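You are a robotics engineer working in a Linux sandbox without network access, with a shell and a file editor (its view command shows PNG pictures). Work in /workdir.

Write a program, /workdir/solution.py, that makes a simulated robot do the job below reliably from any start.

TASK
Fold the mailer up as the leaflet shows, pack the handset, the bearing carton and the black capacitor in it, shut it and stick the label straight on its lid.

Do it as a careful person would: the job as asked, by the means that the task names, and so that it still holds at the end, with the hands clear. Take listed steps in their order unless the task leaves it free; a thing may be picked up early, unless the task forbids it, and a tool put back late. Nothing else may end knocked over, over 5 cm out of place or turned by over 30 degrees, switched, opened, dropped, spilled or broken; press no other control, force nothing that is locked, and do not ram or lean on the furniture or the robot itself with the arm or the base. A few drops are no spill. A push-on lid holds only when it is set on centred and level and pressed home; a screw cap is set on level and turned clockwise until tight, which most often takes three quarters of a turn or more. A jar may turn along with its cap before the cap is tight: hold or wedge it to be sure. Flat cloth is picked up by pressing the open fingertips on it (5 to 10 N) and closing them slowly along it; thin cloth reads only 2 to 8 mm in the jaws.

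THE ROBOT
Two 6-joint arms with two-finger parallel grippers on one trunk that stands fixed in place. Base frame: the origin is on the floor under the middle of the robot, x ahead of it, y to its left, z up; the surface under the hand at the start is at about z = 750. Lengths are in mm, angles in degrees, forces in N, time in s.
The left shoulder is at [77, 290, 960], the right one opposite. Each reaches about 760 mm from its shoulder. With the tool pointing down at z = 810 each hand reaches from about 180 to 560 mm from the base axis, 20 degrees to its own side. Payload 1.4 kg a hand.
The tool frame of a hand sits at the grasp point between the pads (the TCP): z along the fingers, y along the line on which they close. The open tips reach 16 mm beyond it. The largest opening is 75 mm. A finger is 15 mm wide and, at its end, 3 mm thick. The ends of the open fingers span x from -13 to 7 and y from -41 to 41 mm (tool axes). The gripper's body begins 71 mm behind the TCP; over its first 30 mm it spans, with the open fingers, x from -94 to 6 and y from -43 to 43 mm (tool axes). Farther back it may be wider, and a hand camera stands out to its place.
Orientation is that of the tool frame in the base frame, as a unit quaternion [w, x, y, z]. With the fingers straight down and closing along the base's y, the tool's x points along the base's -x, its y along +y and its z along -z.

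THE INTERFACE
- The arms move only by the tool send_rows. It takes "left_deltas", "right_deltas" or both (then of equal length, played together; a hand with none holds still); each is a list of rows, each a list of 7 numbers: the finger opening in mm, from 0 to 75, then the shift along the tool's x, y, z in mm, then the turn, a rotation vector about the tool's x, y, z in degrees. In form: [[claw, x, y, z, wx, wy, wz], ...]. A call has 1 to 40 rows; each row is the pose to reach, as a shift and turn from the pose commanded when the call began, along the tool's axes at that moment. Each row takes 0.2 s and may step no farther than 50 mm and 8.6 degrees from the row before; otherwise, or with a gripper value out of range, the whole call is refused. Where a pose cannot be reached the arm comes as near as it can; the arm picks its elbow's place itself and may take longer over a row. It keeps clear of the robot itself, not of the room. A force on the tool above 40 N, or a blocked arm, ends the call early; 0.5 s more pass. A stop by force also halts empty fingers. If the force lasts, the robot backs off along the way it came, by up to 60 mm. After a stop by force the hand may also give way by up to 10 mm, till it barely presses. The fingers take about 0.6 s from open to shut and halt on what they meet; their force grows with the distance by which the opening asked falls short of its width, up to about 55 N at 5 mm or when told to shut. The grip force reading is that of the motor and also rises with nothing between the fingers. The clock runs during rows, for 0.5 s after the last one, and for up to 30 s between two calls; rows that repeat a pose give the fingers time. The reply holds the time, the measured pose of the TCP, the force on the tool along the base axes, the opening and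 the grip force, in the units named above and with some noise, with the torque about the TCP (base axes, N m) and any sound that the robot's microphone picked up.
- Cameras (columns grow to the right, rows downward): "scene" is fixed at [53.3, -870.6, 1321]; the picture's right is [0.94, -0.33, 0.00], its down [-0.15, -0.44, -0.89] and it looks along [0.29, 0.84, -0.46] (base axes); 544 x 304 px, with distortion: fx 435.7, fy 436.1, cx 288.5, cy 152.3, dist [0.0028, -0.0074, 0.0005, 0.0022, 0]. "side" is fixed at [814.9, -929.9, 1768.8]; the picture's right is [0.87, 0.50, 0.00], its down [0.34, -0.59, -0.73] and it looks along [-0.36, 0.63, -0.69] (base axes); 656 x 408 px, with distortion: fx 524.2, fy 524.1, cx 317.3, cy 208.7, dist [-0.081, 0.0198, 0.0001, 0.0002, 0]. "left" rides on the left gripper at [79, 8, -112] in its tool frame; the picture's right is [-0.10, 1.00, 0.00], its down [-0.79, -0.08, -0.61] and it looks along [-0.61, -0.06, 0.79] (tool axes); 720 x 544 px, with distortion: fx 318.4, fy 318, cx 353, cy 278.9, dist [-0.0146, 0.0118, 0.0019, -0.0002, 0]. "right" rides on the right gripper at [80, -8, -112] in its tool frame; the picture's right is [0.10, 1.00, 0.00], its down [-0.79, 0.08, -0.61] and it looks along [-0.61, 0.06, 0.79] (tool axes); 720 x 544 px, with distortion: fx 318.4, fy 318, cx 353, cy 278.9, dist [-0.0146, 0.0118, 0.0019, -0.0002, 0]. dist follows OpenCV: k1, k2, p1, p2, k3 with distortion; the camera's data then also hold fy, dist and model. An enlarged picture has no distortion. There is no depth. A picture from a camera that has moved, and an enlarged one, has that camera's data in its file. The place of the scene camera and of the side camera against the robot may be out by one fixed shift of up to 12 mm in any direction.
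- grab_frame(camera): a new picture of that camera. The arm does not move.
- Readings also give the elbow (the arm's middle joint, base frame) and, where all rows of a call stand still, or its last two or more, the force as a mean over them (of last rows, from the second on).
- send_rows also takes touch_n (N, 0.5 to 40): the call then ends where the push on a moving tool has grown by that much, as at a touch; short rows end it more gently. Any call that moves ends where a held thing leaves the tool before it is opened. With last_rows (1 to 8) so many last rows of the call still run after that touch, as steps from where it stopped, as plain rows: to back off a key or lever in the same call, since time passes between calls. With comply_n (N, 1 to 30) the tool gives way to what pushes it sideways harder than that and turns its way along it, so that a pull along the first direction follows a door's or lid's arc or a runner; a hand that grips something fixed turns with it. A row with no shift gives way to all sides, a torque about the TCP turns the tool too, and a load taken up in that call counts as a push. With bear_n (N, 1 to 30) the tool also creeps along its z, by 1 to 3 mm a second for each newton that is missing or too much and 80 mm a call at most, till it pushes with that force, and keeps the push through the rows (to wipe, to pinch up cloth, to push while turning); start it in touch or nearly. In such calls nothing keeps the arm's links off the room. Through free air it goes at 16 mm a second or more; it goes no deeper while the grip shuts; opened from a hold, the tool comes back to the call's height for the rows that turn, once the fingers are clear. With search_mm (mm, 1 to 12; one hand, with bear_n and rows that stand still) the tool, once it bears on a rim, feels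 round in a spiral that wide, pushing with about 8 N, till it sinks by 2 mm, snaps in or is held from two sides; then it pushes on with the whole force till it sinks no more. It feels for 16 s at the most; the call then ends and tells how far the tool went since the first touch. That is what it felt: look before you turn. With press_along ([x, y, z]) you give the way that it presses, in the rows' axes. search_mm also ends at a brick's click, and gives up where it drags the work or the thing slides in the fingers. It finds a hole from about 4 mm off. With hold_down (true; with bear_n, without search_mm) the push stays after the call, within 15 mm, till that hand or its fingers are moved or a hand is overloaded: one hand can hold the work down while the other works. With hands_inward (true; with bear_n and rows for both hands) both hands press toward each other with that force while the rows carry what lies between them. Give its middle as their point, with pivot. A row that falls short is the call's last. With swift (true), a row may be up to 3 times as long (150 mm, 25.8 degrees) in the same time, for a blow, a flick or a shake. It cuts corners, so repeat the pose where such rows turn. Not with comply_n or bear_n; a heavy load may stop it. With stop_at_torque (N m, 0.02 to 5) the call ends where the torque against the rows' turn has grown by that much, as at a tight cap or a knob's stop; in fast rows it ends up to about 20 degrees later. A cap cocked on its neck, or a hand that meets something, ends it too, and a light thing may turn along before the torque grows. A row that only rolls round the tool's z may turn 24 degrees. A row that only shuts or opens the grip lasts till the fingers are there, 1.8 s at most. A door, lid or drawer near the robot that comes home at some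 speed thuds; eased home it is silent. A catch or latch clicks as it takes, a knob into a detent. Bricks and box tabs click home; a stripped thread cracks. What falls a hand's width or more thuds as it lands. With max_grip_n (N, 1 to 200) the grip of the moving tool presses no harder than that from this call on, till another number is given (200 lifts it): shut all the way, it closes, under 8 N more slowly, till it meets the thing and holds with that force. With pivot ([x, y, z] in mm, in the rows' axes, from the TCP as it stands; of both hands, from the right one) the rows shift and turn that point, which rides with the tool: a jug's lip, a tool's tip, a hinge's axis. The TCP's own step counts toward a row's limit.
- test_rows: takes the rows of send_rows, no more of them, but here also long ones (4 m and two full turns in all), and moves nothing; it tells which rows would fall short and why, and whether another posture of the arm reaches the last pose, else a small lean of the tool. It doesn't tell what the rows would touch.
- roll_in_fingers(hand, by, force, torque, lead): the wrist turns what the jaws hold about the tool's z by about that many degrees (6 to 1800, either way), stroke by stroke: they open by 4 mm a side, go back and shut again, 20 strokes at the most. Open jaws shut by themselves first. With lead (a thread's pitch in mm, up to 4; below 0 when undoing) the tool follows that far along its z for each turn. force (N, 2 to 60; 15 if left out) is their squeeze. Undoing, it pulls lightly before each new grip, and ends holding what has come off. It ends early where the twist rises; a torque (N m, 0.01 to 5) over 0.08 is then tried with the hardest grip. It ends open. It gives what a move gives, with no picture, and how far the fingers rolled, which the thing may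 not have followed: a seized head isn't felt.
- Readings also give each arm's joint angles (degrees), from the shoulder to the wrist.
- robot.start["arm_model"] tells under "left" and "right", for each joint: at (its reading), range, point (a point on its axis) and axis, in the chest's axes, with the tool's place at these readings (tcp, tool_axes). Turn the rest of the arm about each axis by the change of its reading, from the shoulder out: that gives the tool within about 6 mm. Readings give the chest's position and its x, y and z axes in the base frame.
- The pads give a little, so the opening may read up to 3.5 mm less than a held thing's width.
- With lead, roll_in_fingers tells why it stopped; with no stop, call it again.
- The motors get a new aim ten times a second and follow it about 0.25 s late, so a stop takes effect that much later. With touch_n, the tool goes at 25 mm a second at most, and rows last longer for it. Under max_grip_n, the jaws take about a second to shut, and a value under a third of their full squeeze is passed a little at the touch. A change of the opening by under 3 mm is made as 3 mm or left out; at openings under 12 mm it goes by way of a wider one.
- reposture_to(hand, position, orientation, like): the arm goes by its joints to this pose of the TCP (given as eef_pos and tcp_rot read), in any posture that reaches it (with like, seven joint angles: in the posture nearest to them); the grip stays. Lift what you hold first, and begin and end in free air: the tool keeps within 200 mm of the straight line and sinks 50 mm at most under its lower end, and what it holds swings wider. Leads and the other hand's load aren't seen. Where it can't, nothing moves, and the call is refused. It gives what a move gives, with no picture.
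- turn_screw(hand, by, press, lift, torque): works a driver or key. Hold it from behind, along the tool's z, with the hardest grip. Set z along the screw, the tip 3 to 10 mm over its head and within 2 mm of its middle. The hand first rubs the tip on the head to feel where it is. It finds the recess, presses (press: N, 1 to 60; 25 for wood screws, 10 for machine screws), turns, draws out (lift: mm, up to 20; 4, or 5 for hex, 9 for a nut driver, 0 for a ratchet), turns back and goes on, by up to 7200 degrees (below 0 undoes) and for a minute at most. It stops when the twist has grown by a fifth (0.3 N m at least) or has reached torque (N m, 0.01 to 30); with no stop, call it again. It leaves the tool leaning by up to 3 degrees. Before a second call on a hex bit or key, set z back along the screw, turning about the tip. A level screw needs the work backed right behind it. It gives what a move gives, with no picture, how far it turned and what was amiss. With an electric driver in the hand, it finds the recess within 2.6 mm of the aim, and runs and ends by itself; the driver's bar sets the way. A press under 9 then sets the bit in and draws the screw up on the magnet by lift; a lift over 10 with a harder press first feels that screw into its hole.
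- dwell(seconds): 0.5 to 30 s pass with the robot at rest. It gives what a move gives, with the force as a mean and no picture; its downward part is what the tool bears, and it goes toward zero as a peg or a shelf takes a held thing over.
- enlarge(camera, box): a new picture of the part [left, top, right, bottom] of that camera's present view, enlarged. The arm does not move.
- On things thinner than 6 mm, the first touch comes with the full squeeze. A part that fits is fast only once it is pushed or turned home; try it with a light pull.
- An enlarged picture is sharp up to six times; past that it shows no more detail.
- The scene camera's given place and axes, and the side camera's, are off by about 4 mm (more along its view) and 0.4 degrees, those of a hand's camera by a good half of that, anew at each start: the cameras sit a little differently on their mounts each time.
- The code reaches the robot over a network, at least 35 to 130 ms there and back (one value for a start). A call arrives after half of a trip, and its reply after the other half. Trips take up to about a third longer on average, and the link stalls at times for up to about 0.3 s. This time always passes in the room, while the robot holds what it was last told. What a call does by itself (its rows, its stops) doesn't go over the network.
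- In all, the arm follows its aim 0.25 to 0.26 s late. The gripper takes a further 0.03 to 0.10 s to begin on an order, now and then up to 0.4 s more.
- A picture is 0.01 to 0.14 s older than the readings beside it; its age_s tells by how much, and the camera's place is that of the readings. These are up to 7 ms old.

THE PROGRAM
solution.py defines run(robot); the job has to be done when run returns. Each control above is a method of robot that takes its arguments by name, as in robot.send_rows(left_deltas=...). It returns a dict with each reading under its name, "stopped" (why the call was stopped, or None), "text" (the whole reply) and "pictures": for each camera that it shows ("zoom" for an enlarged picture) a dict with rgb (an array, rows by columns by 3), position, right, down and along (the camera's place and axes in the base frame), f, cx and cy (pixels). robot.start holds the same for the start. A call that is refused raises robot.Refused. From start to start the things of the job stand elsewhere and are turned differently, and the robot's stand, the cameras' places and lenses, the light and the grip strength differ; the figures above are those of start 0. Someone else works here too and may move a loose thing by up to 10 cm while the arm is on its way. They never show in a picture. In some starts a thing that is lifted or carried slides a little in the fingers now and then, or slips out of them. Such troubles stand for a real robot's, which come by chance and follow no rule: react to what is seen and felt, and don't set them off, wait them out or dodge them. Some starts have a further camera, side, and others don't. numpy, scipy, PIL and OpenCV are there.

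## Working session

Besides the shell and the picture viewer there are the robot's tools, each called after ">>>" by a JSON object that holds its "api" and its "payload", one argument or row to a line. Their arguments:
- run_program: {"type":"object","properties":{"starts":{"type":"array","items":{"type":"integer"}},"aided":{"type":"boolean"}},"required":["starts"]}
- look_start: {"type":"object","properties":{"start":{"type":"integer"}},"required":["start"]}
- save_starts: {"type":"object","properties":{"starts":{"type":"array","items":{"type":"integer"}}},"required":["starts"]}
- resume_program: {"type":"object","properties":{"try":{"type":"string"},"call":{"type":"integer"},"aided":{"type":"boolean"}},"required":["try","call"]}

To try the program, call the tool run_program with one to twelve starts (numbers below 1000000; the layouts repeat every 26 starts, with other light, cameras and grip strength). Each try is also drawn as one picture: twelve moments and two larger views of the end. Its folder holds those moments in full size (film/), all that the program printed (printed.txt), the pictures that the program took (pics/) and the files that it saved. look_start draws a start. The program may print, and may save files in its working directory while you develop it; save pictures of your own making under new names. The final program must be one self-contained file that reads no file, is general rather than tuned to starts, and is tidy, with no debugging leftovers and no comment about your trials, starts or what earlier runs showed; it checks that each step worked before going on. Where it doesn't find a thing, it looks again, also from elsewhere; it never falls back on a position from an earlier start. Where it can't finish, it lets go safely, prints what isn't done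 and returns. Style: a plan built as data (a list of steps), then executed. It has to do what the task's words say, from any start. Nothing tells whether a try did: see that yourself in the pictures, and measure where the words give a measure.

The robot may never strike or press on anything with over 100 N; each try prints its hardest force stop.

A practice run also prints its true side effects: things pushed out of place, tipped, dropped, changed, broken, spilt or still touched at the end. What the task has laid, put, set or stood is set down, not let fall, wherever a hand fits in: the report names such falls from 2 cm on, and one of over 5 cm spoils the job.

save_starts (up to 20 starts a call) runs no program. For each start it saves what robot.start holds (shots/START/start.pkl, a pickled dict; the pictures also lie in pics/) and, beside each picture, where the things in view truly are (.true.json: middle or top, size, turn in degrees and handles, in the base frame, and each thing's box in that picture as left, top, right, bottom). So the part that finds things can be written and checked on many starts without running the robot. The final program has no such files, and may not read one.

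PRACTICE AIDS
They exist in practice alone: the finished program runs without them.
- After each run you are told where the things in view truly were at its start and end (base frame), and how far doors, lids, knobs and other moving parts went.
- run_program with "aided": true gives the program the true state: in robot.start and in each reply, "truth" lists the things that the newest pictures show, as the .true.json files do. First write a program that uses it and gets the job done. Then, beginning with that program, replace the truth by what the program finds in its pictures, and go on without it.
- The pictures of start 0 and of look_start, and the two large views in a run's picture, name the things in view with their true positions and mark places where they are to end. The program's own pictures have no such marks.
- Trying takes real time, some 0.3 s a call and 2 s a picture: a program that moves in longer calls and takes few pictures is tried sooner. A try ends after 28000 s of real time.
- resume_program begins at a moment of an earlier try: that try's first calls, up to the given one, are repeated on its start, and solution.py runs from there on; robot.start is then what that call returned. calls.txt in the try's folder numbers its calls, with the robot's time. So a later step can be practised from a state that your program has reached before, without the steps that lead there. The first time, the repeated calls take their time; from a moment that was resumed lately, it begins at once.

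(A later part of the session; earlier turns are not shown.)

```bash
cd /workdir && cat sol/50_cell.py sol/70_skills.py
```

```text
# ---------------------------------------------------------------------------- moving and looking

SHELF = block_cloud((120, 172), (-430, 430), (812, 858), 16)
MAST = np.array([30.0, 0.0])
SIGHT = unit((-0.35, 0, 0.94))      # the hand camera's clear line of sight, in the tool frame
FLAT_ON_BOARD = (8, 8, 0.3, 0.2, 0.2, 3)


class Cell:
    """The robot, and what it knows of the things before it."""

    def __init__(self, robot):
        self.robot = robot
        self.arms = {hand: Arm(hand) for hand in HANDS}
        self.mailer = None
        self.items = {}
        self.label = None
        self.edge = None
        self.unseen = block_cloud((200, 700), (-600, 500), (LABEL_Z, LABEL_Z), 25)
        self.fixed = {name: picture for name, picture in robot.start['pictures'].items() if name not in HANDS}
        self.corrections = {}
        self.clicks = 0
        self.note(robot.start)
        for hand, arm in self.arms.items():
            arm.command, arm.goal = read_pose(robot.start, hand), arm.joints
            arm.mount = inv(arm.command) @ camera_pose(robot.start['pictures'][hand])

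    def note(self, reply):
        self.clicks += str(reply.get('heard')).count('click')
        for hand, arm in self.arms.items():
            if hand + '_eef_pos' in reply:
                arm.joints = inverse(hand, read_pose(reply, hand))
                arm.width = reply[hand + '_gripper_width']
                arm.force = np.array(reply[hand + '_ft_force'])
        return reply

    # -- room

    def obstacles(self, hand, mailer=None, without=()):
        """Points on everything that this hand must keep clear of."""
        clouds = [(mailer or self.mailer).cloud(without), self.unseen]
        if 'other hand' not in without:
            clouds.append(self.arms[OTHER[hand]].cloud())
        for name, T in self.items.items():
            if name not in without:
                length, width, height = ITEMS[name][0]
                clouds.append(apply(T, block_cloud((-length / 2, length / 2), (-width / 2, width / 2), (0, height), 9)))
        if self.label is not None:
            clouds.append(apply(self.label, block_cloud(*FEEDER, 12)))
            if 'label' not in without:
                clouds.append(apply(self.label, block_cloud((-50, 50), (-50, 50), (0, 0), 10)))
        return np.vstack(clouds)

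    def room(self, hand, q, points, opening=None, touching=False):
        """How far a hand is from the points, the board and the robot's stand, up to 30 mm.

        A hand that is to touch something is granted the more, the nearer to its fingertips.
        """
        arm = self.arms[hand]
        frames, shape = arm.frames(q), arm.shape(opening)
        reach = (arm.opening if opening is None else opening) / 2

        def grant(local):
            away = np.linalg.norm(np.c_[local[:, 0] - TIP[0], abs(local[:, 1]) - reach, local[:, 2] - TIP[2]], axis=1)
            return (14 - 0.3 * away).clip(0, None) if touching else 0

        def distance(tool, cloud):
            local = apply(inv(tool), cloud)
            local = local[((local > shape.bounds[0]) & (local < shape.bounds[1])).all(1)]
            return (shape.distances(local) + grant(local)).min(initial=30)

        vertices = apply(frames[-1], shape.vertices)
        spheres = link_spheres(frames)
        high = points[points[:, 2] > spheres[:, 2].min() - 70]
        rooms = [distance(frames[-1], points),
                 (vertices[:, 2] - BOARD_Z + grant(shape.vertices)).min(),
                 np.linalg.norm(high[:, None] - spheres, axis=2).min(initial=70) - 40]
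        if vertices[:, 0].min() < 215:
            rooms += [distance(frames[-1], SHELF), distance(forward(hand, q), SHELF),
                      np.linalg.norm(vertices[:, :2] - MAST, axis=1).min() - 70,
                      np.linalg.norm(spheres[:, :2] - MAST, axis=1).min() - 110]
        if self.edge is not None:
            rooms.append((self.edge + BOARD_DEPTH + 0.4 * (vertices[:, 2] - BOARD_Z) - vertices[:, 0]).min())
        return min(rooms)

    def cost(self, hand, T, points, opening, apart):
        """What speaks against a working pose: little room, little reach, and a wrist near the other one."""
        arm, other = self.arms[hand], self.arms[OTHER[hand]]
        q = arm.readings_for(T)
        margin = joint_margin(q)
        room = self.room(hand, q, points, opening, touching=True) if margin > 3 else 0
        if room <= 3:
            return np.inf
        between = np.linalg.norm(apply(T, WRIST) - apply(other.target(), WRIST)) if apart else np.inf
        return max(0, 16 - room) ** 2 / 6 + max(0, 14 - margin) ** 2 / 10 + max(0, 220 - between) ** 2 / 400 + SIGN[hand] * T[1, 2]

    def refusal(self, hand, poses, forces):
        """The number of the first of these poses that the robot would not go to, or None."""
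        arm = self.arms[hand]
        path = [arm.readings_for(T) + arm.lead_for(T, force) for T, force in zip(poses, forces)]
        path = [*np.linspace(arm.goal, path[0], 6)[1:-1], *path]
        rows = [arm.row_to(forward(hand, within_range(q)), arm.opening) for q in path]
        short = re.search(r'short: row ([\d, ]+)', self.robot.test_rows(**{hand + '_deltas': rows})['text'])
        numbers = [int(n) - 5 for n in short[1].split(',')] if short else []
        return min((n for n in numbers if n >= 0), default=None)

    def choose(self, hand, options, place, scenes, opening=0, change=None, penalties=0.0, forces=None, steady=2):
        """The tool poses, one for each scene of obstacles, that leave most room and reach.

        place(option, k) gives an option's pose in scene k, or None. The same option serves throughout,
        unless change gives the costs of going from one to another after the steady first ones. With the
        forces that the fingertips will push with, the robot is asked whether it can do so beside the other arm.
        """
        stay = np.where(np.eye(len(options)), 0, np.inf)
        costs = np.array(np.broadcast_to(penalties, (len(scenes), len(options))), float)
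        poses = {}
        for _ in range(25):
            total, choices = np.zeros(len(options)), []
            for k, (points, jaws) in enumerate(zip(scenes, np.broadcast_to(opening, len(scenes)))):
                ways = total[:, None] + (stay if change is None or k < steady else change)
                choices.append(ways.argmin(0))
                total = ways.min(0)
                for i in np.flatnonzero(np.isfinite(total + costs[k])):
                    if (k, i) not in poses:
                        T = poses[k, i] = place(options[i], k)
                        costs[k, i] += np.inf if T is None else self.cost(hand, T, points, jaws, forces is not None)
                total += costs[k]
            if not np.isfinite(total.min()):
                break
            picks = [total.argmin()]
            for choice in choices[:0:-1]:
                picks.insert(0, choice[picks[0]])
            chosen = [poses[pick] for pick in enumerate(picks)]
            refused = None if forces is None else self.refusal(hand, chosen, np.broadcast_to(forces, (len(scenes), 3)))
            if refused is None:
                return chosen
            for (k, i), T in poses.items():
                if k == refused and T is not None and np.linalg.norm(apply(T, WRIST) - apply(chosen[k], WRIST)) < 30:
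                    costs[k, i] = np.inf
        raise Trouble(f'the {hand} hand has no room for its work')

    def route(self, hand, goal, points, wanted=12):
        """A path of joint readings from where the arm was sent last to a goal, round the obstacles."""
        arm = self.arms[hand]
        start = arm.goal
        room = lambda q: self.room(hand, q, points)
        ends = [(apply(arm.tool(q), TIP), min(wanted, room(q) - 1)) for q in (start, goal)]

        def free(a, b):
            count = int(max(abs(b - a) * (1, 1, 0.8, 0.6, 0.4, 0.25)) / 1.2) + 1
            for k in sorted(range(1, count + 1), key=lambda k: -(k & -k)):
                q = a + (b - a) * k / count
                tip = apply(arm.tool(q), TIP)
                if room(q) < min([wanted] + [least + 0.1 * np.linalg.norm(tip - end) for end, least in ends]):
                    return False
            return True

        if free(start, goal):
            return [goal]
        random = np.random.default_rng(0)
        trees = [[[start]], [[goal]]]
        for attempt in range(500):
            grown, facing = trees[attempt % 2], trees[1 - attempt % 2]
            branch = grown[random.integers(len(grown)) if attempt > 20 else 0]
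            T = arm.tool(branch[-1])
            outward = unit(UP - T[:3, 2] + (0, 0.4 * SIGN[hand], 0))
            shift = outward * random.uniform(20, 110) + random.normal(0, 15 + attempt / 8, 3)
            q = arm.readings_for(pose(shift) @ T @ pose(rotation=turn(random.normal(0, 4 + attempt / 20, 3))))
            if joint_margin(q) > 3 and free(branch[-1], q):
                grown.append(branch + [q])
                for far in sorted(facing, key=lambda path: len(path) * 20 + abs(path[-1] - q).sum())[:3]:
                    if free(q, far[-1]):
                        path = grown[-1] + far[::-1]
                        return (path[::-1] if attempt % 2 else path)[1:]
        raise Trouble(f'the {hand} hand finds no way to {np.round(arm.tool(goal)[:3, 3])}')

    # -- motion

    def commands_for(self, hand, path, speed):
        """The poses to command along a path of (joint readings, lead), and the time at each."""
        arm = self.arms[hand]
        poses = [arm.command]
        for point in path:
            length, angle = gap(forward(hand, arm.goal), forward(hand, point[0]))
            for q, lead in np.linspace((arm.goal, arm.lead), point, int(max(length / 12, angle / 3)) + 2)[1:]:
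                arm.heading = np.where(abs(q - arm.goal) > 0.05, np.sign(q - arm.goal), arm.heading)
                arm.goal, arm.lead = q, lead
                poses.append(forward(hand, within_range(q + lead + 0.7 * FRICTION * arm.heading)))
        gaps = np.array([gap(a, b) for a, b in zip(poses, poses[1:])])
        return poses, np.r_[0, np.cumsum(np.maximum(gaps[:, 0] / speed, gaps[:, 1] / min(speed / 2, 40)) + 1e-6)]

    def drive(self, paths, speed=60, wait=0, opening=None, **options):
        """Send hands together along paths of joint readings, at a speed in mm/s; the jaws go evenly to an opening."""
        commands = {hand: self.commands_for(hand, path, speed) for hand, path in paths.items()}
        strides = np.ones(int(np.ceil(max(clock[-1] for _, clock in commands.values()) / 0.2)) + (speed > 80))
        strides[[0, -1]] = 0.5 if speed > 80 else 1
        progress = np.r_[np.cumsum(strides) / strides.sum(), np.ones(round(wait / 0.2))]
        rows, jaws, count = {}, {}, len(progress)
        for hand, (poses, clock) in commands.items():
            places = np.interp(progress * clock[-1], clock, np.arange(len(poses)))
            rows[hand] = [blend(poses[k], poses[k + 1], p - k) for p in places for k in [min(int(p), len(poses) - 2)]]
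            arm = self.arms[hand]
            jaws[hand] = np.interp(progress, (0, 1), (arm.opening, arm.opening if opening is None else opening))
            arm.opening = jaws[hand][-1]
        first = 0
        while first < count:
            last = min([count, first + 40] + [k for hand, poses in rows.items() for k in range(first, count)
                                              if gap(self.arms[hand].command, poses[k])[1] > 165])
            deltas = {hand + '_deltas': list(map(self.arms[hand].row_to, poses[first:last], jaws[hand][first:last]))
                      for hand, poses in rows.items()}
            verdict = self.robot.test_rows(**deltas)['text']
            if 'every row' not in verdict:
                for hand in rows:
                    arm = self.arms[hand]
                    arm.goal = inverse(hand, arm.command) - arm.lead
                raise Trouble('a move is out of reach: ' + verdict[:300])
            reply = self.note(self.robot.send_rows(**deltas, **options))
            for hand, poses in rows.items():
                self.arms[hand].command = poses[last - 1]
                self.arms[hand].adrift |= f'{hand} hand out of reach' in reply['text']
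            first = last
            if reply['stopped']:
                for hand, arm in self.arms.items():
                    arm.command, arm.goal, arm.lead = read_pose(reply, hand), arm.joints, np.zeros(6)
                raise (Slip if 'held thing' in reply['stopped'] else Trouble)(reply['stopped'])
        return reply

    def path_through(self, hand, poses, forces=None):
        """Straight lines through true poses; the command leads by what makes the fingertips push with the forces."""
        arm = self.arms[hand]
        path, last, lead = [], arm.target(), arm.lead
        for k, T in enumerate(poses):
            before = lead
            if forces is not None:
                lead = arm.lead_for(T, np.broadcast_to(forces, (len(poses), 3))[k])
            length, angle = gap(last, T)
            shares = np.linspace(0, 1, int(max(length / 15, angle / 5)) + 2)[1:]
            path += [(arm.readings_for(blend(last, T, share)), before + share * (lead - before)) for share in shares]
            last = T
        return path

    def glide(self, hand, poses, forces=None, speed=60, wait=0, **options):
        return self.drive({hand: self.path_through(hand, poses, forces)}, speed, wait, **options)

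    def wait(self, seconds):
        self.note(self.robot.dwell(seconds=seconds))

    def miss(self, hand):
        """From where the fingertips are to where they were sent."""
        arm = self.arms[hand]
        return apply(arm.target(), TIP) - arm.tip()

    def settle(self, hand, within=1.0, tries=2):
        """Command beyond the goal by what the soft joints fall short."""
        arm = self.arms[hand]
        for _ in range(tries):
            miss = np.linalg.norm(self.miss(hand))
            if miss < within:
                break
            if miss > 16:
                raise Trouble(f'the {hand} hand is held up by something')
            self.drive({hand: [(arm.goal, arm.lead + arm.goal - arm.joints)]})

    def push_force(self, hand, direction):
        """The force along a direction that it takes to make up what the fingertips fall short."""
        torques = joint_torques(hand, self.arms[hand].goal, direction)
        return self.miss(hand) @ direction / (1000 * (torques ** 2 / STIFFNESS).sum())

    def grip(self, hand, opening, force=200, wait=0.6):
        arm = self.arms[hand]
        arm.opening = opening
        self.drive({hand: [(arm.goal, arm.lead)]}, wait=wait, max_grip_n=force)
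        return arm.width

    def travel(self, hand, T, opening=None, speed=200, without=()):
        """Go through free air to a pose; the fingers take their opening on the way."""
        arm = self.arms[hand]
        final = arm.opening if opening is None else opening
        arm.opening = max(arm.opening, final)
        try:
            path = self.route(hand, arm.readings_for(T), self.obstacles(hand, without=without))
        finally:
            arm.opening = final
        self.drive({hand: [(q, np.zeros(6)) for q in path]}, speed)
        if arm.adrift:
            arm.command, arm.adrift = forward(hand, arm.joints + FRICTION * arm.heading), False
            self.drive({hand: [(arm.goal, arm.lead)]})

    # -- sight

    def view(self, camera):
        """A new picture with the arms left out of it; a fixed camera is enlarged on the mailer."""
        if camera in HANDS:
            picture = self.note(self.robot.grab_frame(camera=camera))['pictures'][camera]
            view = View(picture, self.arms[camera].camera())
        else:
            whole = View(self.fixed[camera])
            pixels = whole.project(self.mailer.cloud())
            half = whole.size * min(0.5, ((np.ptp(pixels, axis=0) / 2 + 22) / whole.size).max())
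            middle = ((pixels.min(0) + pixels.max(0)) / 2).clip(half, whole.size - half)
            box = [float(v) for v in (*(middle - half), *(middle + half))]
            picture = self.note(self.robot.enlarge(camera=camera, box=box))['pictures']['zoom']
            view = View(picture, self.corrections.get(camera, np.eye(4)) @ camera_pose(picture), (1.0, 0.08))
        for hand, arm in self.arms.items():
            frames = arm.frames(arm.joints)
            view.hide([apply(frames[-1], part) for part in arm.shape(arm.width).parts])
            if hand != camera:
                joints = [F[:3, 3] for F in frames[:5]] + [link_spheres(frames)[0]]
                ball = corners((-36, 36), (-36, 36), (-36, 36))
                view.hide([np.vstack([ball + a, ball + b]) for a, b in zip(joints[1:], joints[2:])])
        return view

    def vantage(self, hand, target, distance=260, heading=None, lean=20, mailer=None, beside=NOTHING):
        """The nearest pose from which a hand's camera looks at a target, leaning about so."""
        arm = self.arms[hand]
        points = np.vstack([self.obstacles(hand, mailer), beside])
        wish = aim(-40 * SIGN[hand] if heading is None else heading, lean, 0)[:, 2]
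        options = []
        for h, l, s in product(range(-180, 180, 30), (0, 15, 30, 45, 60), range(-180, 180, 30)):
            R = aim(h, l, s)
            off = np.degrees(np.arccos(min(1, R @ SIGHT @ wish)))
            if off < 35 and (l or not h):
                for far in (distance, distance + 50):
                    q = arm.readings_for(at(target - far * R @ SIGHT, R, arm.mount[:3, 3]))
                    options.append((2 * off + 0.4 * (far - distance) + 0.5 * abs(q - arm.goal).max(), q))
        for _, q in sorted(options, key=lambda option: option[0]):
            if joint_margin(q) > 4 and self.room(hand, q, points) > 22:
                return arm.tool(q)
        raise Trouble(f'the {hand} hand cannot look at {np.round(target)}')

    def look(self, cameras, angle_doubt=None, floor_doubt=FLAT_ON_BOARD):
        """Measure the mailer anew; angle_doubt names the creases that may have moved."""
        views = [self.view(camera) for camera in (*cameras, *self.corrections)]
        self.mailer, left, share = track_mailer(views, self.mailer, floor_doubt, angle_doubt or {})
        if share < 0.4:
            raise Trouble('the mailer is not where it should be')
        return left
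# ---------------------------------------------------------------------------- what a hand can do

FINGER_ENDS = corners((-7.6, 5), (-3, 3), (16,))
PINCH_FORCE = 25
PIN_FORCE = 16
SET_SHARE = 0.59      # so much of a fold stays in the card
SWEEP_LEANS = (15, 30, 45, 57)
CREASE_STIFFNESS = {'front': 5.6, 'back': 5.6, 'lid': 5.2, 'tuck': 4.0, 'wing': 3.0, 'ear': 0.7}    # N mm per degree


def leaning(cell, leans, step=30):
    """All ways to hold the tool at these leans, square to the mailer."""
    return [aim(cell.mailer.yaw() + heading, lean, spin) for lean in leans for heading in (range(0, 360, step) if lean else (0,))
            for spin in range(0, 360, step)]


def swivel_costs(rotations, most=35):
    rotations = np.array(rotations)
    apart = np.degrees(np.arccos(((np.einsum('aij,bij->ab', rotations, rotations) - 1) / 2).clip(-1, 1)))
    return np.where(apart <= most, 0.2 * apart, np.inf)


def standing(point, rotation, normal=UP):
    """The pose in which the shut fingertips just touch a surface at a point."""
    T = at(point, rotation)
    return pose(-normal * ((apply(T, FINGER_ENDS) - point) @ normal).min()) @ T


def backed(T, distance):
    return T @ pose((0, 0, -distance))


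def raised(T, height):
    return pose(height * UP) @ T


def swept_by(cell, hand, poses, opening=0):
    """Points on a hand in all of these poses."""
    arm = cell.arms[hand]
    return thinned(np.vstack([arm.cloud(arm.readings_for(T), opening) for T in poses]))


def watch(cell, hand, height=30):
    """Stand back to the hand's own side, its camera on the mailer."""
    target = cell.mailer.point('floor', 10, 30 * SIGN[hand], height)
    cell.travel(hand, cell.vantage(hand, target, 310, heading=cell.mailer.yaw() - 60 * SIGN[hand], lean=36 + height / 5))


def come_down(cell, hand, T, force, height=25):
    """Set the shut fingertips down at a pose and press with a force."""
    cell.travel(hand, raised(T, height), 0)
    cell.glide(hand, [raised(T, 4)])
    cell.settle(hand, 2, 1)
    cell.glide(hand, [T, T], [ZERO, -force * UP], 40, wait=0.2)
    if cell.miss(hand)[2] > 6:
        raise Trouble(f'the {hand} hand finds nothing to press on')


def lift_off(cell, hand, height=25):
    T = cell.arms[hand].target()
    cell.glide(hand, [T, raised(T, height)], ZERO, 70)


def pin_pose(cell, hand, points, states=(), leans=(0, 15, 30, 42), toward=UP, without=(), beside=NOTHING):
    """How to press on one of these points, clear of the states to come; the hand would lie toward a direction."""
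    later = thinned(np.vstack([beside] + [cell.obstacles(hand, state, without) for state in (cell.mailer, *states)]))
    options = list(product(points, leaning(cell, leans, 15)))
    place = lambda option, k: raised(standing(*option), 25 * k)
    penalties = np.array([10 * (1 + R[:, 2] @ unit(toward)) for _, R in options])
    penalties += np.repeat(range(len(points)), len(options) // len(points))
    return cell.choose(hand, options, place, [later, cell.obstacles(hand, without=without)], penalties=penalties)[0]


def pinch_poses(cell, hand, panel, spot, states, headings, bends=None, flips=(1, -1), opening=0, without=(), through=()):
    """How to hold a panel by its faces at a spot in each state; the jaws may turn it to any of the bends.

    With an opening, two poses come first: before and around the panel as it is now.
    through names further panels that lie between the fingers.
    """
    options = list(product(headings, flips, bends or [cell.mailer.angles[panel]]))
    grips = [pose((*spot, 0), rz(heading) @ [[0, 0, 1], [flip, 0, 0], [0, flip, 0]]) for heading, flip, _ in options]
    first = 2 * (opening > 0)
    states = [states[0]] * first + list(states)
    scenes = [cell.obstacles(hand, state, without + (panel, *through) * (k >= first)) for k, state in enumerate(states)]
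    place = lambda i, k: backed(states[k].folded({panel: options[i][2]}).poses[panel] @ grips[i], 45 * (k < first - 1))
    change = [[0.2 * abs(a[2] - b[2]) if a[:2] == b[:2] and abs(a[2] - b[2]) < 21 else np.inf for a in options] for b in options]
    return cell.choose(hand, range(len(options)), place, scenes, [opening] * first + [5] * (len(states) - first),
                       np.array(change), np.array([abs(bend - cell.mailer.angles[panel]) / 20 for _, _, bend in options]))


def pinch(cell, hand, grip, opening=30):
    cell.travel(hand, backed(grip, 45), opening)
    cell.glide(hand, [grip])
    cell.settle(hand, 2, 1)
    cell.grip(hand, 0, PINCH_FORCE, 1.2)


def holding(cell, hand, panel, measured=False):
    """Gives, for a state of the mailer, the pose of the hand that holds this panel."""
    arm = cell.arms[hand]
    grip = inv(cell.mailer.poses[panel]) @ (arm.tool() if measured else arm.target())
    return lambda state: state.poses[panel] @ grip


def let_go(cell, hand, opening=30, distance=45):
    cell.grip(hand, opening)
    cell.glide(hand, [backed(cell.arms[hand].target(), distance)], ZERO, 90)


def push_through(cell, hand, poses, forces, speed=60):
    """Follow poses against the expected forces; what the fingertips fall short of one adds to the push."""
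    extra = 0.0
    for k, (T, force) in enumerate(zip(poses, forces)):
        way, last = unit(force), k == len(poses) - 1
        for _ in range(2 + last):
            cell.glide(hand, [T], force + extra * way, speed)
            extra = np.clip(extra + 0.9 * cell.push_force(hand, way), -np.linalg.norm(force), 10)
            print('      push %.1f %+.1f' % (np.linalg.norm(force), extra), cell.miss(hand), end='')
            if abs(cell.miss(hand) @ way) < (2 if last else 6):
                break
    print()


def insist(cell, hand, T, force, speed, **options):
    """Go on to a pose though what is between the fingers gives way."""
    for _ in range(5):
        with suppress(Slip):
            return cell.glide(hand, [T], force, speed, **options)
    raise Trouble(f'the {hand} hand does not get on')


def sprung_back(angle):
    """Where a crease comes to rest after it was held at an angle."""
    return max(0.0, min(SET_SHARE * angle, angle - 24))


def overfold(angle):
    return angle / SET_SHARE


@lru_cache(maxsize=None)
def finger_cloud():
    """Points along the edges of the shut fingers."""
    edges = [(x, s * thick, 16 - height) for height, width, thick in FINGER for x in (5, 5 - width) for s in (1, -1)]
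    return np.vstack([spaced(a, b, 4) for a, b in zip(edges, edges[4:])])


def behind(mailer, panel, spot, rotation):
    """The shut fingers, their tips under a spot, just touching a panel's outer face; the tips' gap; the lever of the touch."""
    frame, (_, point, axis, outline) = mailer.poses[panel], PANELS[panel]
    T = at(mailer.point(panel, *spot), rotation)
    fingers = apply(inv(frame) @ T, finger_cloud())
    fingers = fingers[inside(outline, fingers)]
    depth = fingers[:, 2].max()
    touch = fingers[fingers[:, 2] > depth - 1].mean(0) * (1, 1, 0)
    return pose(-(depth + CARD / 2) * frame[:3, 2]) @ T, depth, np.linalg.norm(np.cross(touch - point, axis))


def sweep_poses(cell, hand, panel, spot, states, forces, leans=SWEEP_LEANS, ending=None, beside=NOTHING):
    """How to come in behind a panel and push it through the states: two poses of approach, then one for each."""
    rotations = leaning(cell, leans)
    states = [states[0], states[0], *states]
    scenes = [np.vstack([cell.obstacles(hand, state, (panel,) * (k > 1)), beside]) for k, state in enumerate(states)]
    touches = [[behind(state, panel, spot, R) for R in rotations] for state in states[2:]]
    touches = touches[:1] * 2 + touches
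    depths, levers = np.array([[touch[1:] for touch in row] for row in touches]).transpose(2, 0, 1)

    def place(i, k):
        T = touches[k][i][0]
        return T if k > 1 else backed(pose(-8 * states[k].poses[panel][:3, 2]) @ T, 40 * (k == 0))

    penalties = np.where(depths < 32, depths / 2 + (0.85 * lever_of(panel, spot) - levers).clip(0, None) ** 2 / 8, np.inf)
    if ending is not None:
        penalties[-1] += swivel_costs([ending, *rotations])[0, 1:]
    return cell.choose(hand, range(len(rotations)), place, scenes, change=swivel_costs(rotations), penalties=penalties,
                       forces=[ZERO, ZERO, *forces], steady=3)


def stages(mailer, crease, end, step=20):
    """The states on the way to a crease's angle."""
    return [mailer.folded({crease: angle}) for angle in spaced(mailer.angles[crease], end, step)]


def crease_moment(crease, angle, rest):
    """The moment in N mm that holds a crease at an angle, if it would rest at another."""
    return CREASE_STIFFNESS[crease.split()[-1]] * (angle - max(rest, sprung_back(angle)))


def lever_of(panel, spot):
    _, point, axis, _ = PANELS[panel]
    return np.linalg.norm(np.cross((*spot, 0) - point, axis))


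def push_forces(states, panel, spot):
    """The forces with which a fingertip pushes a panel; it lifts as little as its friction allows."""
    forces = []
    for state in states:
        normal = state.poses[panel][:3, 2]
        way = unit(normal * (1, 1, 0.4 if normal[2] > 0 else 1))
        moment = crease_moment(panel, state.angles[panel], states[0].angles[panel])
        forces.append(way / (way @ normal) * moment / lever_of(panel, spot))
    return np.array(forces)


def sweep(cell, hand, panel, spot, end, rest, yielding=None, leans=SWEEP_LEANS):
    """Push a panel over to an angle, hold it there and let it spring back to about its rest.

    yielding gives the angles to which other creases give way in the second half of the push.
    """
    start = cell.mailer.angles
    states = [state.folded({crease: np.interp(state.angles[panel], (60, 130), (start[crease], angle))
                            for crease, angle in (yielding or {}).items()}) for state in stages(cell.mailer, panel, end)]
    forces = push_forces(states, panel, spot)
    poses = sweep_poses(cell, hand, panel, spot, states, forces, leans)
    cell.travel(hand, poses[0], 0)
    cell.glide(hand, poses[1:3])
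    push_through(cell, hand, poses[3:], forces[1:])
    cell.mailer = states[-1]
    snap(cell, 'pushed', ())
    cell.wait(4)
    back = [T for T, state in zip(poses[1:], [cell.mailer.folded({panel: states[0].angles[panel] - 12}), *states])
            if state.angles[panel] > rest - 38][::-1]
    cell.glide(hand, back[1:] + [backed(back[-1], 40)], ZERO, 90)
    cell.mailer = cell.mailer.folded({panel: rest})
```

```bash
cd /workdir && cat sol/30_mailer.py && cat dev/harness.py && cat mk.py
```

```text
# ---------------------------------------------------------------------------- the mailer's build

BOARD_Z = 762.0
CARD = 1.6
SIDES = {'left': 1, 'right': -1}


def mirrored(points):
    return [(x, -y) for x, y in points[::-1]]


def build_panels():
    """The flat blank, x toward the lid: name -> (parent, point on the crease, fold axis, outline)."""
    notch = [(-118 + 10.5 * np.sin(a), -10.5 * np.cos(a)) for a in np.linspace(0, np.pi, 7)]
    corner = [(263 + 22 * np.sin(a), 51 + 22 * np.cos(a)) for a in np.linspace(0, np.pi / 2, 5)]
    ear = [(58, 83.3), (58.2, 131), (62.1, 135), (101, 135), (114.8, 110.6), (116.4, 83.3)]
    wing = [(121, 77.5), (121.7, 86.4), (125.6, 96), (131.3, 104.1), (139, 111.8), (152.5, 121.8),
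            (166.7, 130.8), (204.8, 130.8), (223.3, 77.5)]
    panels = {
        'floor': (None, (0, 0), (0, 0), [(-56, -86), (-56, 86), (56, 86), (56, -86)]),
        'front': ('floor', (-56, 0), (0, 1), [(-56, 83.3), (-56, -83.3), (-118, -83.3)] + notch + [(-118, 83.3)]),
        'back': ('floor', (56, 0), (0, -1), [(56, -83.3), (56, 83.3), (118, 83.3), (118, -83.3)]),
        'lid': ('back', (118, 0), (0, -1), [(118, -77.5), (118, 77.5), (228.3, 77.5), (228.3, -77.5)]),
        'tuck': ('lid', (228.3, 0), (0, -1), [(228.3, -73), (228.3, 73)] + corner + mirrored(corner)),
    }
    for side, s in SIDES.items():
        for name, parent, crease, outline in (
                ('front ear', 'front', 83.3, [(-x, y) for x, y in ear[::-1]]),
                ('back ear', 'back', 83.3, ear),
                ('outer', 'floor', 86, [(-57, 86), (-57, 147.6), (57, 147.6), (57, 86)]),
                ('top', side + ' outer', 147.8, [(-53.7, 147.8), (-53.7, 152.6), (53.7, 152.6), (53.7, 147.8)]),
                ('inner', side + ' top', 152.6, [(-53.7, 152.6), (-51, 212.6), (51, 212.6), (53.7, 152.6)]),
                ('wing', 'lid', 77.5, wing)):
            panels[f'{side} {name}'] = (parent, (0, s * crease), (s, 0), outline if s > 0 else mirrored(outline))
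    return {name: (parent, np.array([*point, 0.0]), np.array([*axis, 0.0]), np.array(outline, float))
            for name, (parent, point, axis, outline) in panels.items()}


PANELS = build_panels()
OUTLINES = {name: np.c_[panel[3], np.zeros(len(panel[3]))] for name, panel in PANELS.items()}
CREASES = [name for name in PANELS if name != 'floor']


def lineage(name):
    """The creases between the floor and a panel."""
    return [] if name == 'floor' else lineage(PANELS[name][0]) + [name]


@lru_cache(maxsize=None)
def panel_edges(name):
    """Points along a panel's outline and the outward direction at each."""
    outline = PANELS[name][3]
    points, outward = [], []
    for a, b in zip(outline, np.roll(outline, -1, 0)):
        count = int(np.linalg.norm(b - a) / 5)
        if count:
            normal = unit((a[1] - b[1], b[0] - a[0]))
            if inside(outline, ((a + b) / 2 + 0.3 * normal)[None])[0]:
                normal = -normal
            points += [(*(a + (b - a) * (k + 0.5) / count), 0) for k in range(count)]
            outward += [(*normal, 0)] * count
    return np.array(points), np.array(outward)


@lru_cache(maxsize=None)
def panel_cloud(name):
    outline = PANELS[name][3]
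    low, high = outline.min(0), outline.max(0)
    grid = corners(np.arange(low[0] + 6, high[0], 11), np.arange(low[1] + 6, high[1], 11), (0,)).reshape(-1, 3)
    return np.vstack([OUTLINES[name], panel_edges(name)[0], grid[inside(outline, grid)]])


class Mailer:
    """Where the mailer's floor is and how far each crease is folded."""

    def __init__(self, floor, angles=None):
        self.floor = floor
        self.angles = {name: 0.0 for name in CREASES} | (angles or {})
        self.poses = {'floor': floor}
        for name in CREASES:
            parent, point, axis, _ = PANELS[name]
            self.poses[name] = self.poses[parent] @ about(point, turn(axis * self.angles[name]))

    def folded(self, angles):
        return Mailer(self.floor, self.angles | angles)

    def moved(self, motion):
        return Mailer(motion @ self.floor, self.angles)

    def point(self, panel, x, y, z=0.0):
        """A point given in the coordinates of the flat blank; z is on the inner face."""
        return apply(self.poses[panel], (x, y, z))

    def hinge(self, name):
        _, point, axis, _ = PANELS[name]
        return apply(self.poses[name], point), self.poses[name][:3, :3] @ axis

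    def yaw(self):
        return yaw_of(self.floor)

    def cloud(self, without=()):
        clouds = [apply(T, panel_cloud(name)) for name, T in self.poses.items() if name not in without]
        return np.vstack([NOTHING] + clouds)

    def hits(self, eye, points):
        """How far along each sight line, as a share of the way to its point, each panel is met."""
        shares = np.full((len(PANELS), len(points)), np.inf)
        for k, (name, T) in enumerate(self.poses.items()):
            start, ends = apply(inv(T), eye), apply(inv(T), points)
            share = start[2] / (start[2] - ends[:, 2] + 1e-9)
            met = inside(PANELS[name][3], start + share[:, None] * (ends - start)) & (share > 0)
            shares[k, met] = share[met]
        return shares


def lying(x, y, yaw):
    return pose((x, y, BOARD_Z + CARD / 2), rz(yaw))


# ======== dev harness
import pickle, time, traceback, glob, os
np.set_printoptions(precision=1, suppress=True, linewidth=220)
class Spy:
    def __init__(s, robot, n=0):
        s._r=robot; s.start=robot.start; s.Refused=robot.Refused; s.n=n; s.truth=robot.start.get('truth'); s.clock=0; s.pic=None; s.log=[]
    def __getattr__(s, name):
        f=getattr(s._r,name)
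        def call(**k):
            r=f(**k); s.n+=1
            if r.get('truth') is not None: s.truth=r['truth']
            s.clock=r.get('clock',s.clock)
            if r.get('pictures'): s.pic=list(r['pictures'].values())[0]
            for key in r:
                if 'sound' in key or 'heard' in key: print('   SOUND',s.n,key,r[key])
            if name=='send_rows':
                t=r['text'].split('clock')[0].strip()
                if t or r['stopped']: print('   TEXT',s.n,r['stopped'],t[:400])
                for l in r['text'].split('\n'):
                    if 'out of reach' in l or 'leant' in l: print('   REACH',s.n,l[:220])
                s.log.append((s.n,{a:b for a,b in r.items() if a not in('pictures',)}))
            return r
        return call
def state_of(cell):
    d=dict(cell.__dict__); d.pop('robot'); d['arms']={h:dict(a.__dict__) for h,a in cell.arms.items()}
    d['mailer']=None if cell.mailer is None else (cell.mailer.floor,cell.mailer.angles); return d
def restore(cell,d):
    d=dict(d); arms={}; d.setdefault('clicks',0); d.setdefault('done',set())
    for h,a in d['arms'].items(): arms[h]=Arm(h); arms[h].__dict__.update(a)
    d['arms']=arms; d['mailer']=d['mailer'] and Mailer(*d['mailer']); cell.__dict__.update(d)
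TNAME={'front wall':'front','back wall':'back','lid':'lid','tuck flap':'tuck'}
def true_state(cell):
    fl=None; ang={}
    for t in cell.robot.truth or []:
        n=t['name']
        if n=='mailer': fl=(np.array(t['centre']),t['yaw']+90,t['tilt'])
        elif n.startswith('mailer ') and 'now' in t:
            k=n[7:]; k=TNAME.get(k,k).replace(' outer wall',' outer').replace(' inner wall',' inner').replace(' wall top',' top').replace(' lid wing',' wing'); ang[k]=t['now']
    return fl,ang
def short(n): return ''.join(w[0] for w in n.split()).upper() if ' ' in n else n
def report(cell,tag=''):
    m=cell.mailer; fl,ang=true_state(cell); s='   [%d t%.0f %s]'%(cell.robot.n,cell.robot.clock,tag)
    if m is not None:
        s+=' M %s yaw %.1f'%(m.floor[:3,3],m.yaw())
        if fl is not None:
            W=getattr(cell,'to_world',np.eye(4)); s+=' (true %s %.0f tilt %s)'%(apply(W,fl[0]),wrap(fl[1]+yaw_of(W)),fl[2])
        s+=' '+' '.join('%s %.0f/%s'%(short(n),m.angles.get(n,-999),'%.0f'%ang[n] if n in ang else '?') for n in list(CREASES)+[k for k in ang if k not in CREASES] if (abs(m.angles.get(n,9))>2.5 or abs(ang.get(n,0))>2.5) and not (m.angles['left inner']>45 and m.angles['right inner']>45 and not cell.items.get('handset',np.eye(4))[2,3]<762.5 and n.split()[-1] in ('ear','outer','top','inner')))
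    print(s)
def tipinfo(cell,h,tag=''):
    a=cell.arms[h]; print('   [%d %s] %s tip(m) %s miss %s F %s w %.1f'%(cell.robot.n,tag,h[0],apply(inv(cell.mailer.floor),a.tip()),cell.miss(h),a.force,a.width))
_view=Cell.view
def spy_view(cell,camera):
    v=_view(cell,camera)
    if isinstance(cell.robot,Spy):
        st=state_of(cell); st.pop('fixed')
        pickle.dump(dict(pic=cell.robot.pic,camera=v.camera,clear=np.packbits(v.clear),name=camera,state=st,truth=cell.robot.truth),open('v%04d.pkl'%cell.robot.n,'wb'))
    return v
Cell.view=spy_view
def snap(cell,tag='',cams=('scene','side')):
    if not cams: cell.robot.grab_frame(camera='scene')
    for c in cams:
        if c in HANDS or c in cell.fixed: cell.view(c)
    report(cell,tag)
def run(robot):
    k0=0
    if RESUME:
        run_,k0=RESUME; ck=pickle.load(open(glob.glob('/workdir/runs/%s_*/ck%02d.pkl'%(run_,k0))[0],'rb'))
        cell=Cell.__new__(Cell); restore(cell,ck['state']); cell.robot=Spy(robot,ck['n'])
    else: cell=Cell(Spy(robot))
    for k,(what,action,*args) in list(enumerate(PLAN))[k0:STOP]:
        t=time.time(); c=time.process_time(); print('== %d %s (call %d)'%(k,what,cell.robot.n))
        try: action(cell,*args)
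        except Exception as e:
            print('FAILED',repr(e)); print(''.join(traceback.format_exc().splitlines(True)[-9:-1:2]))
            try: snap(cell,'fail',('scene','side','left','right'))
            except Exception as e: print(repr(e))
            break
        finally: pickle.dump(cell.robot.log,open('log.pkl','wb'))
        if action is calibrate_arms:
            fl,_=true_state(cell)
            if fl is not None: cell.to_world=cell.mailer.floor@inv(lying(fl[0][0],fl[0][1],fl[1]))
        report(cell,'real %.0f cpu %.0f'%(time.time()-t,time.process_time()-c))
        pickle.dump(dict(state=state_of(cell),n=cell.robot.n),open('ck%02d.pkl'%(k+1),'wb'))
"""mk.py [final] [stop=K] [from=RUN:K] [extra.py ...] -> solution.py"""
import sys,glob,pickle
a=sys.argv[1:]; out='\n\n'.join(open(f).read() for f in sorted(glob.glob('/workdir/sol/*.py')))
if 'final' not in a:
    o=dict(x.split('=') for x in a if '=' in x); R=None
    if 'from' in o:
        r,k=o['from'].split(':'); R=(r,int(k)); f=glob.glob('/workdir/runs/%s_*/ck%02d.pkl'%R)[0]
        print('resume try',f.split('/')[-2],'call',pickle.load(open(f,'rb'))['n'])
    out+=open('/workdir/dev/harness.py').read()+'\nRESUME=%r\nSTOP=%s\n'%(R,o.get('stop'))
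    for x in a:
        if x.endswith('.py'): out+=open(x).read()
compile(out,'s','exec'); open('/workdir/solution.py','w').write(out)
```

```bash
cd /workdir && cat dev/dry2.py dev/dry.py && OMP_NUM_THREADS=1 python3 dev/dry2.py 068 35 37 2>&1 | tail -20; python3 mk.py from=068:35 stop=37
```

```text
# dry2.py run ck last [extra.py]: kinematic dry run from a checkpoint
import sys
args=sys.argv[1:]; __name__='x'
exec(open('/workdir/dev/dry.py').read())
for f in args[3:]: exec(open(f).read())
VERBOSE=True
c=load_cell(args[0],int(args[1])); c.robot=Fake(start(4)); c.robot.T={h:a.command for h,a in c.arms.items()}; c.robot.w={h:a.width for h,a in c.arms.items()}
for k,(what,action,*a) in list(enumerate(PLAN))[int(args[1]):int(args[2])+1]:
    t=time.time(); print('  ',k,what)
    try: action(c,*a)
    except Trouble as e:
        print('FAILED',k,what,e,[f.name for f in traceback.extract_tb(e.__traceback__)][1:]); break
    print('      cpu %.0f t %.0f'%(time.time()-t,c.robot.clock))
# dry.py first_step last_step layouts...   kinematic dry run without physics or pictures
exec(open('/workdir/dev/lib.py').read())
class Fake:
    n=0; clock=0; truth=None
    def __init__(s,st): s.start=st; s.T={h:rpose(st,h) for h in HANDS}; s.w={h:75 for h in HANDS}
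    def reply(s):
        r={'stopped':None,'text':'','heard':'click'}
        for h in HANDS:
            q=Rotation.from_matrix(s.T[h][:3,:3]).as_quat(); r[h+'_eef_pos']=s.T[h][:3,3]; r[h+'_tcp_rot']=q[[3,0,1,2]]; r[h+'_gripper_width']=s.w[h]; r[h+'_ft_force']=[0,0,0]
        return r
    def test_rows(s,**k): return {'text':'every row'}
    def dwell(s,seconds): s.clock+=seconds; return s.reply()
    def send_rows(s,**k):
        s.n+=1
        for h in HANDS:
            if h+'_deltas' in k:
                rows=k[h+'_deltas']; P=[np.eye(4)]+[pose(d[1:4],turn(d[4:7])) for d in rows]
                g=np.array([gap(a,b) for a,b in zip(P,P[1:])]); assert (g.max(0)<(50,8.6)).all(),g
                s.T[h]=s.T[h]@P[-1]; s.w[h]=rows[-1][0]; n=len(rows)
        s.clock+=.2*n+.7
        return s.reply()
def fake_cell(s):
    T=things(s); c=Cell(Fake(start(s))); M=T['mailer']; c.mailer=Mailer(lying(*M['centre'][:2],M['yaw']+90)); L=T['label']['centre']
    c.label=pose(L); c.edge=L[0]-178.; c.unseen=np.zeros((0,3))
    c.items={n:pose((*T[n]['centre'][:2],BOARD_Z),rz(T[n]['yaw']+(90 if n=='handset' else 0))) for n in ITEMS}
    for h in ('right','left'): park(c,h)
    return c
Cell.look=lambda s,cams,ad=None,floor_doubt=None,**k:{n:0 for n in ad or {}}
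snap=tipinfo=lambda *a,**k:0
Cell.view=lambda s,c:None
match_solid=lambda *a:1
spot_item=spot_label=lambda *a,**k:True
_grip=Cell.grip
def grip(s,hand,opening,force=200,wait=0.6):
    w=_grip(s,hand,opening,force,wait)
    if force==ITEM_GRIP: return ITEMS[min(s.items,key=lambda n:np.linalg.norm(s.items[n][:3,3]-s.arms[hand].tip()))][0][1]-1
    return max(w,1.5)
Cell.grip=grip
Cell.miss=lambda s,h:np.zeros(3)
def describe(T,M=None):
    z=T[:3,2]; lean=np.degrees(np.arccos(-z[2])); hd=np.degrees(np.arctan2(z[1],z[0])) if lean>1 else 0
    return 'h%.0f l%.0f s%.0f'%(hd,lean,yaw_of(pose(rotation=aim(hd,lean,0).T@T[:3,:3]))*-1)
_choose=Cell.choose; SHOTS=[]
def choose(s,hand,options,place,scenes,opening=0,change=None,penalties=0.,forces=None,steady=2):
    k=dict(change=change,penalties=penalties,forces=forces,steady=steady)
    a=s.arms[hand]; O=np.broadcast_to(opening,len(scenes))
    try: P=_choose(s,hand,options,place,scenes,opening,**k)
    except Trouble:
        if VERBOSE:
            pen=np.broadcast_to(k.get('penalties',0.),(len(scenes),len(options)))
            for j,c in enumerate(scenes):
                Ts=[T for i,o in enumerate(options) if np.isfinite(pen[j,i]) for T in [place(o,j)] if T is not None]
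                R=[(s.room(hand,q,c,O[j],True),joint_margin(q),T) for T in Ts for q in [a.readings_for(T)] if joint_margin(q)>3]; R.sort(key=lambda r:-r[0])
                print('      scene',j,'allowed',len(Ts),'reach',len(R),'room',sum(r[0]>3 for r in R),['%s r%.0f m%.0f'%(describe(r[2]),r[0],r[1]) for r in R[:4]])
        raise
    if VERBOSE:
        print('    ',hand[0],' | '.join('%s r%.0f m%.0f'%(describe(T),s.room(hand,a.readings_for(T),c,o,True),joint_margin(a.readings_for(T))) for T,c,o in zip(P,scenes,O)))
    SHOTS.append([(hand,T,c,o) for T,c,o in zip(P,scenes,O)])
    return P
Cell.choose=choose
def draw(c,hand,T,cloud,opening,eye=(-500,-600,600),centre=None,W=500,f=1100):
    a=c.arms[hand]; centre=c.mailer.floor[:3,3]+(0,0,70) if centre is None else centre; z=-unit(eye); x=unit(np.cross(z,UP)); C=pose(centre+eye,np.array([x,np.cross(z,x),z]).T)
    v=View.__new__(View); v.camera=C; v.focal=np.array([f,f]); v.centre=np.array([W/2,W*.4]); v.lens=np.zeros(5); im=np.full((int(W*.8),W,3),255,np.uint8)
    for P,col in ((SHELF,(200,200,200)),(cloud,(40,110,190)),(spaced((c.edge,-500,762),(c.edge,500,762),4),(0,160,0))):
        for u in v.project(P): cv2.circle(im,(int(u[0]),int(u[1])),1,col,-1)
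    for part in a.shape(opening).parts: cv2.polylines(im,[cv2.convexHull(v.project(apply(T,part)).astype(np.int32))],True,(0,0,0),1)
    cv2.polylines(im,[v.project(np.array([F[:3,3] for F in a.frames(a.readings_for(T))[:5]])).astype(np.int32)],False,(200,0,0),2)
    return im
VERBOSE=False
def dry(s,k0,k1,prepare=None):
    t=time.time(); os.makedirs('/workdir/dev/st',exist_ok=True)
    if k0>3:
        f='/workdir/dev/st/%d_%d.pkl'%(s,k0)
        if not os.path.exists(f): print(s,'no state'); return
        c=Cell.__new__(Cell); st,clock=pickle.load(open(f,'rb')); restore(c,st); c.robot=Fake(start(s)); c.robot.clock=clock
        c.robot.T={h:a.command for h,a in c.arms.items()}; c.robot.w={h:a.width for h,a in c.arms.items()}
    else: c=fake_cell(s)
    if prepare: prepare(c)
    for k,(what,action,*args) in list(enumerate(PLAN))[k0:k1+1]:
        if VERBOSE: print('  ',k,what)
        try: action(c,*args)
        except Trouble as e:
            print(s,'FAILED',k,what,e,[f.name for f in traceback.extract_tb(e.__traceback__)][1:],c.mailer.floor[:2,3],round(c.mailer.yaw()),flush=True)
            for f in glob.glob('/workdir/dev/st/%d_*.pkl'%s):
                if int(f[:-4].split('_')[-1])>k: os.remove(f)
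            return c
        pickle.dump((state_of(c),c.robot.clock),open('/workdir/dev/st/%d_%d.pkl'%(s,k+1),'wb'))
    print(s,'ok t%.0f cpu %.0f'%(c.robot.clock,time.time()-t),c.mailer.floor[:3,3],round(c.mailer.yaw()),flush=True); return c
if __name__=='__main__':
    L=[int(a) for a in sys.argv[3:]] or range(26); VERBOSE=len(L)<4
    for s in L: dry(s,int(sys.argv[1]),int(sys.argv[2]))
   35 lower the lid
     l h-82 l30 s1 r30 m39 | h-79 l30 s-3 r30 m46 | h-69 l31 s-15 r30 m58 | h-51 l35 s-35 r26 m42 | h-45 l39 s-44 r30 m40 | h-45 l39 s-44 r27 m38 | h-45 l39 s-44 r23 m36 | h-45 l39 s-44 r20 m35 | h-47 l37 s-41 r18 m34 | h-59 l33 s-26 r23 m40 | h-72 l31 s-11 r26 m46
     r h69 l70 s60 r19 m10 | h69 l70 s60 r8 m13 | h69 l70 s60 r9 m15
      cpu 1 t 14
   36 shut the lid
     l h-45 l39 s-44 r30 m40 | h-45 l39 s-44 r27 m38 | h-45 l39 s-44 r23 m36 | h-45 l39 s-44 r20 m35 | h-47 l37 s-41 r18 m34 | h-59 l33 s-26 r23 m40 | h-72 l31 s-11 r26 m46
      cpu 0 t 35
   37 x
Traceback (most recent call last):
  File "/workdir/dev/dry2.py", line 10, in <module>
    try: action(c,*a)
         ~~~~~~^^^^^^
TypeError: 'NoneType' object is not callable
resume try 068_start4 call 820
```

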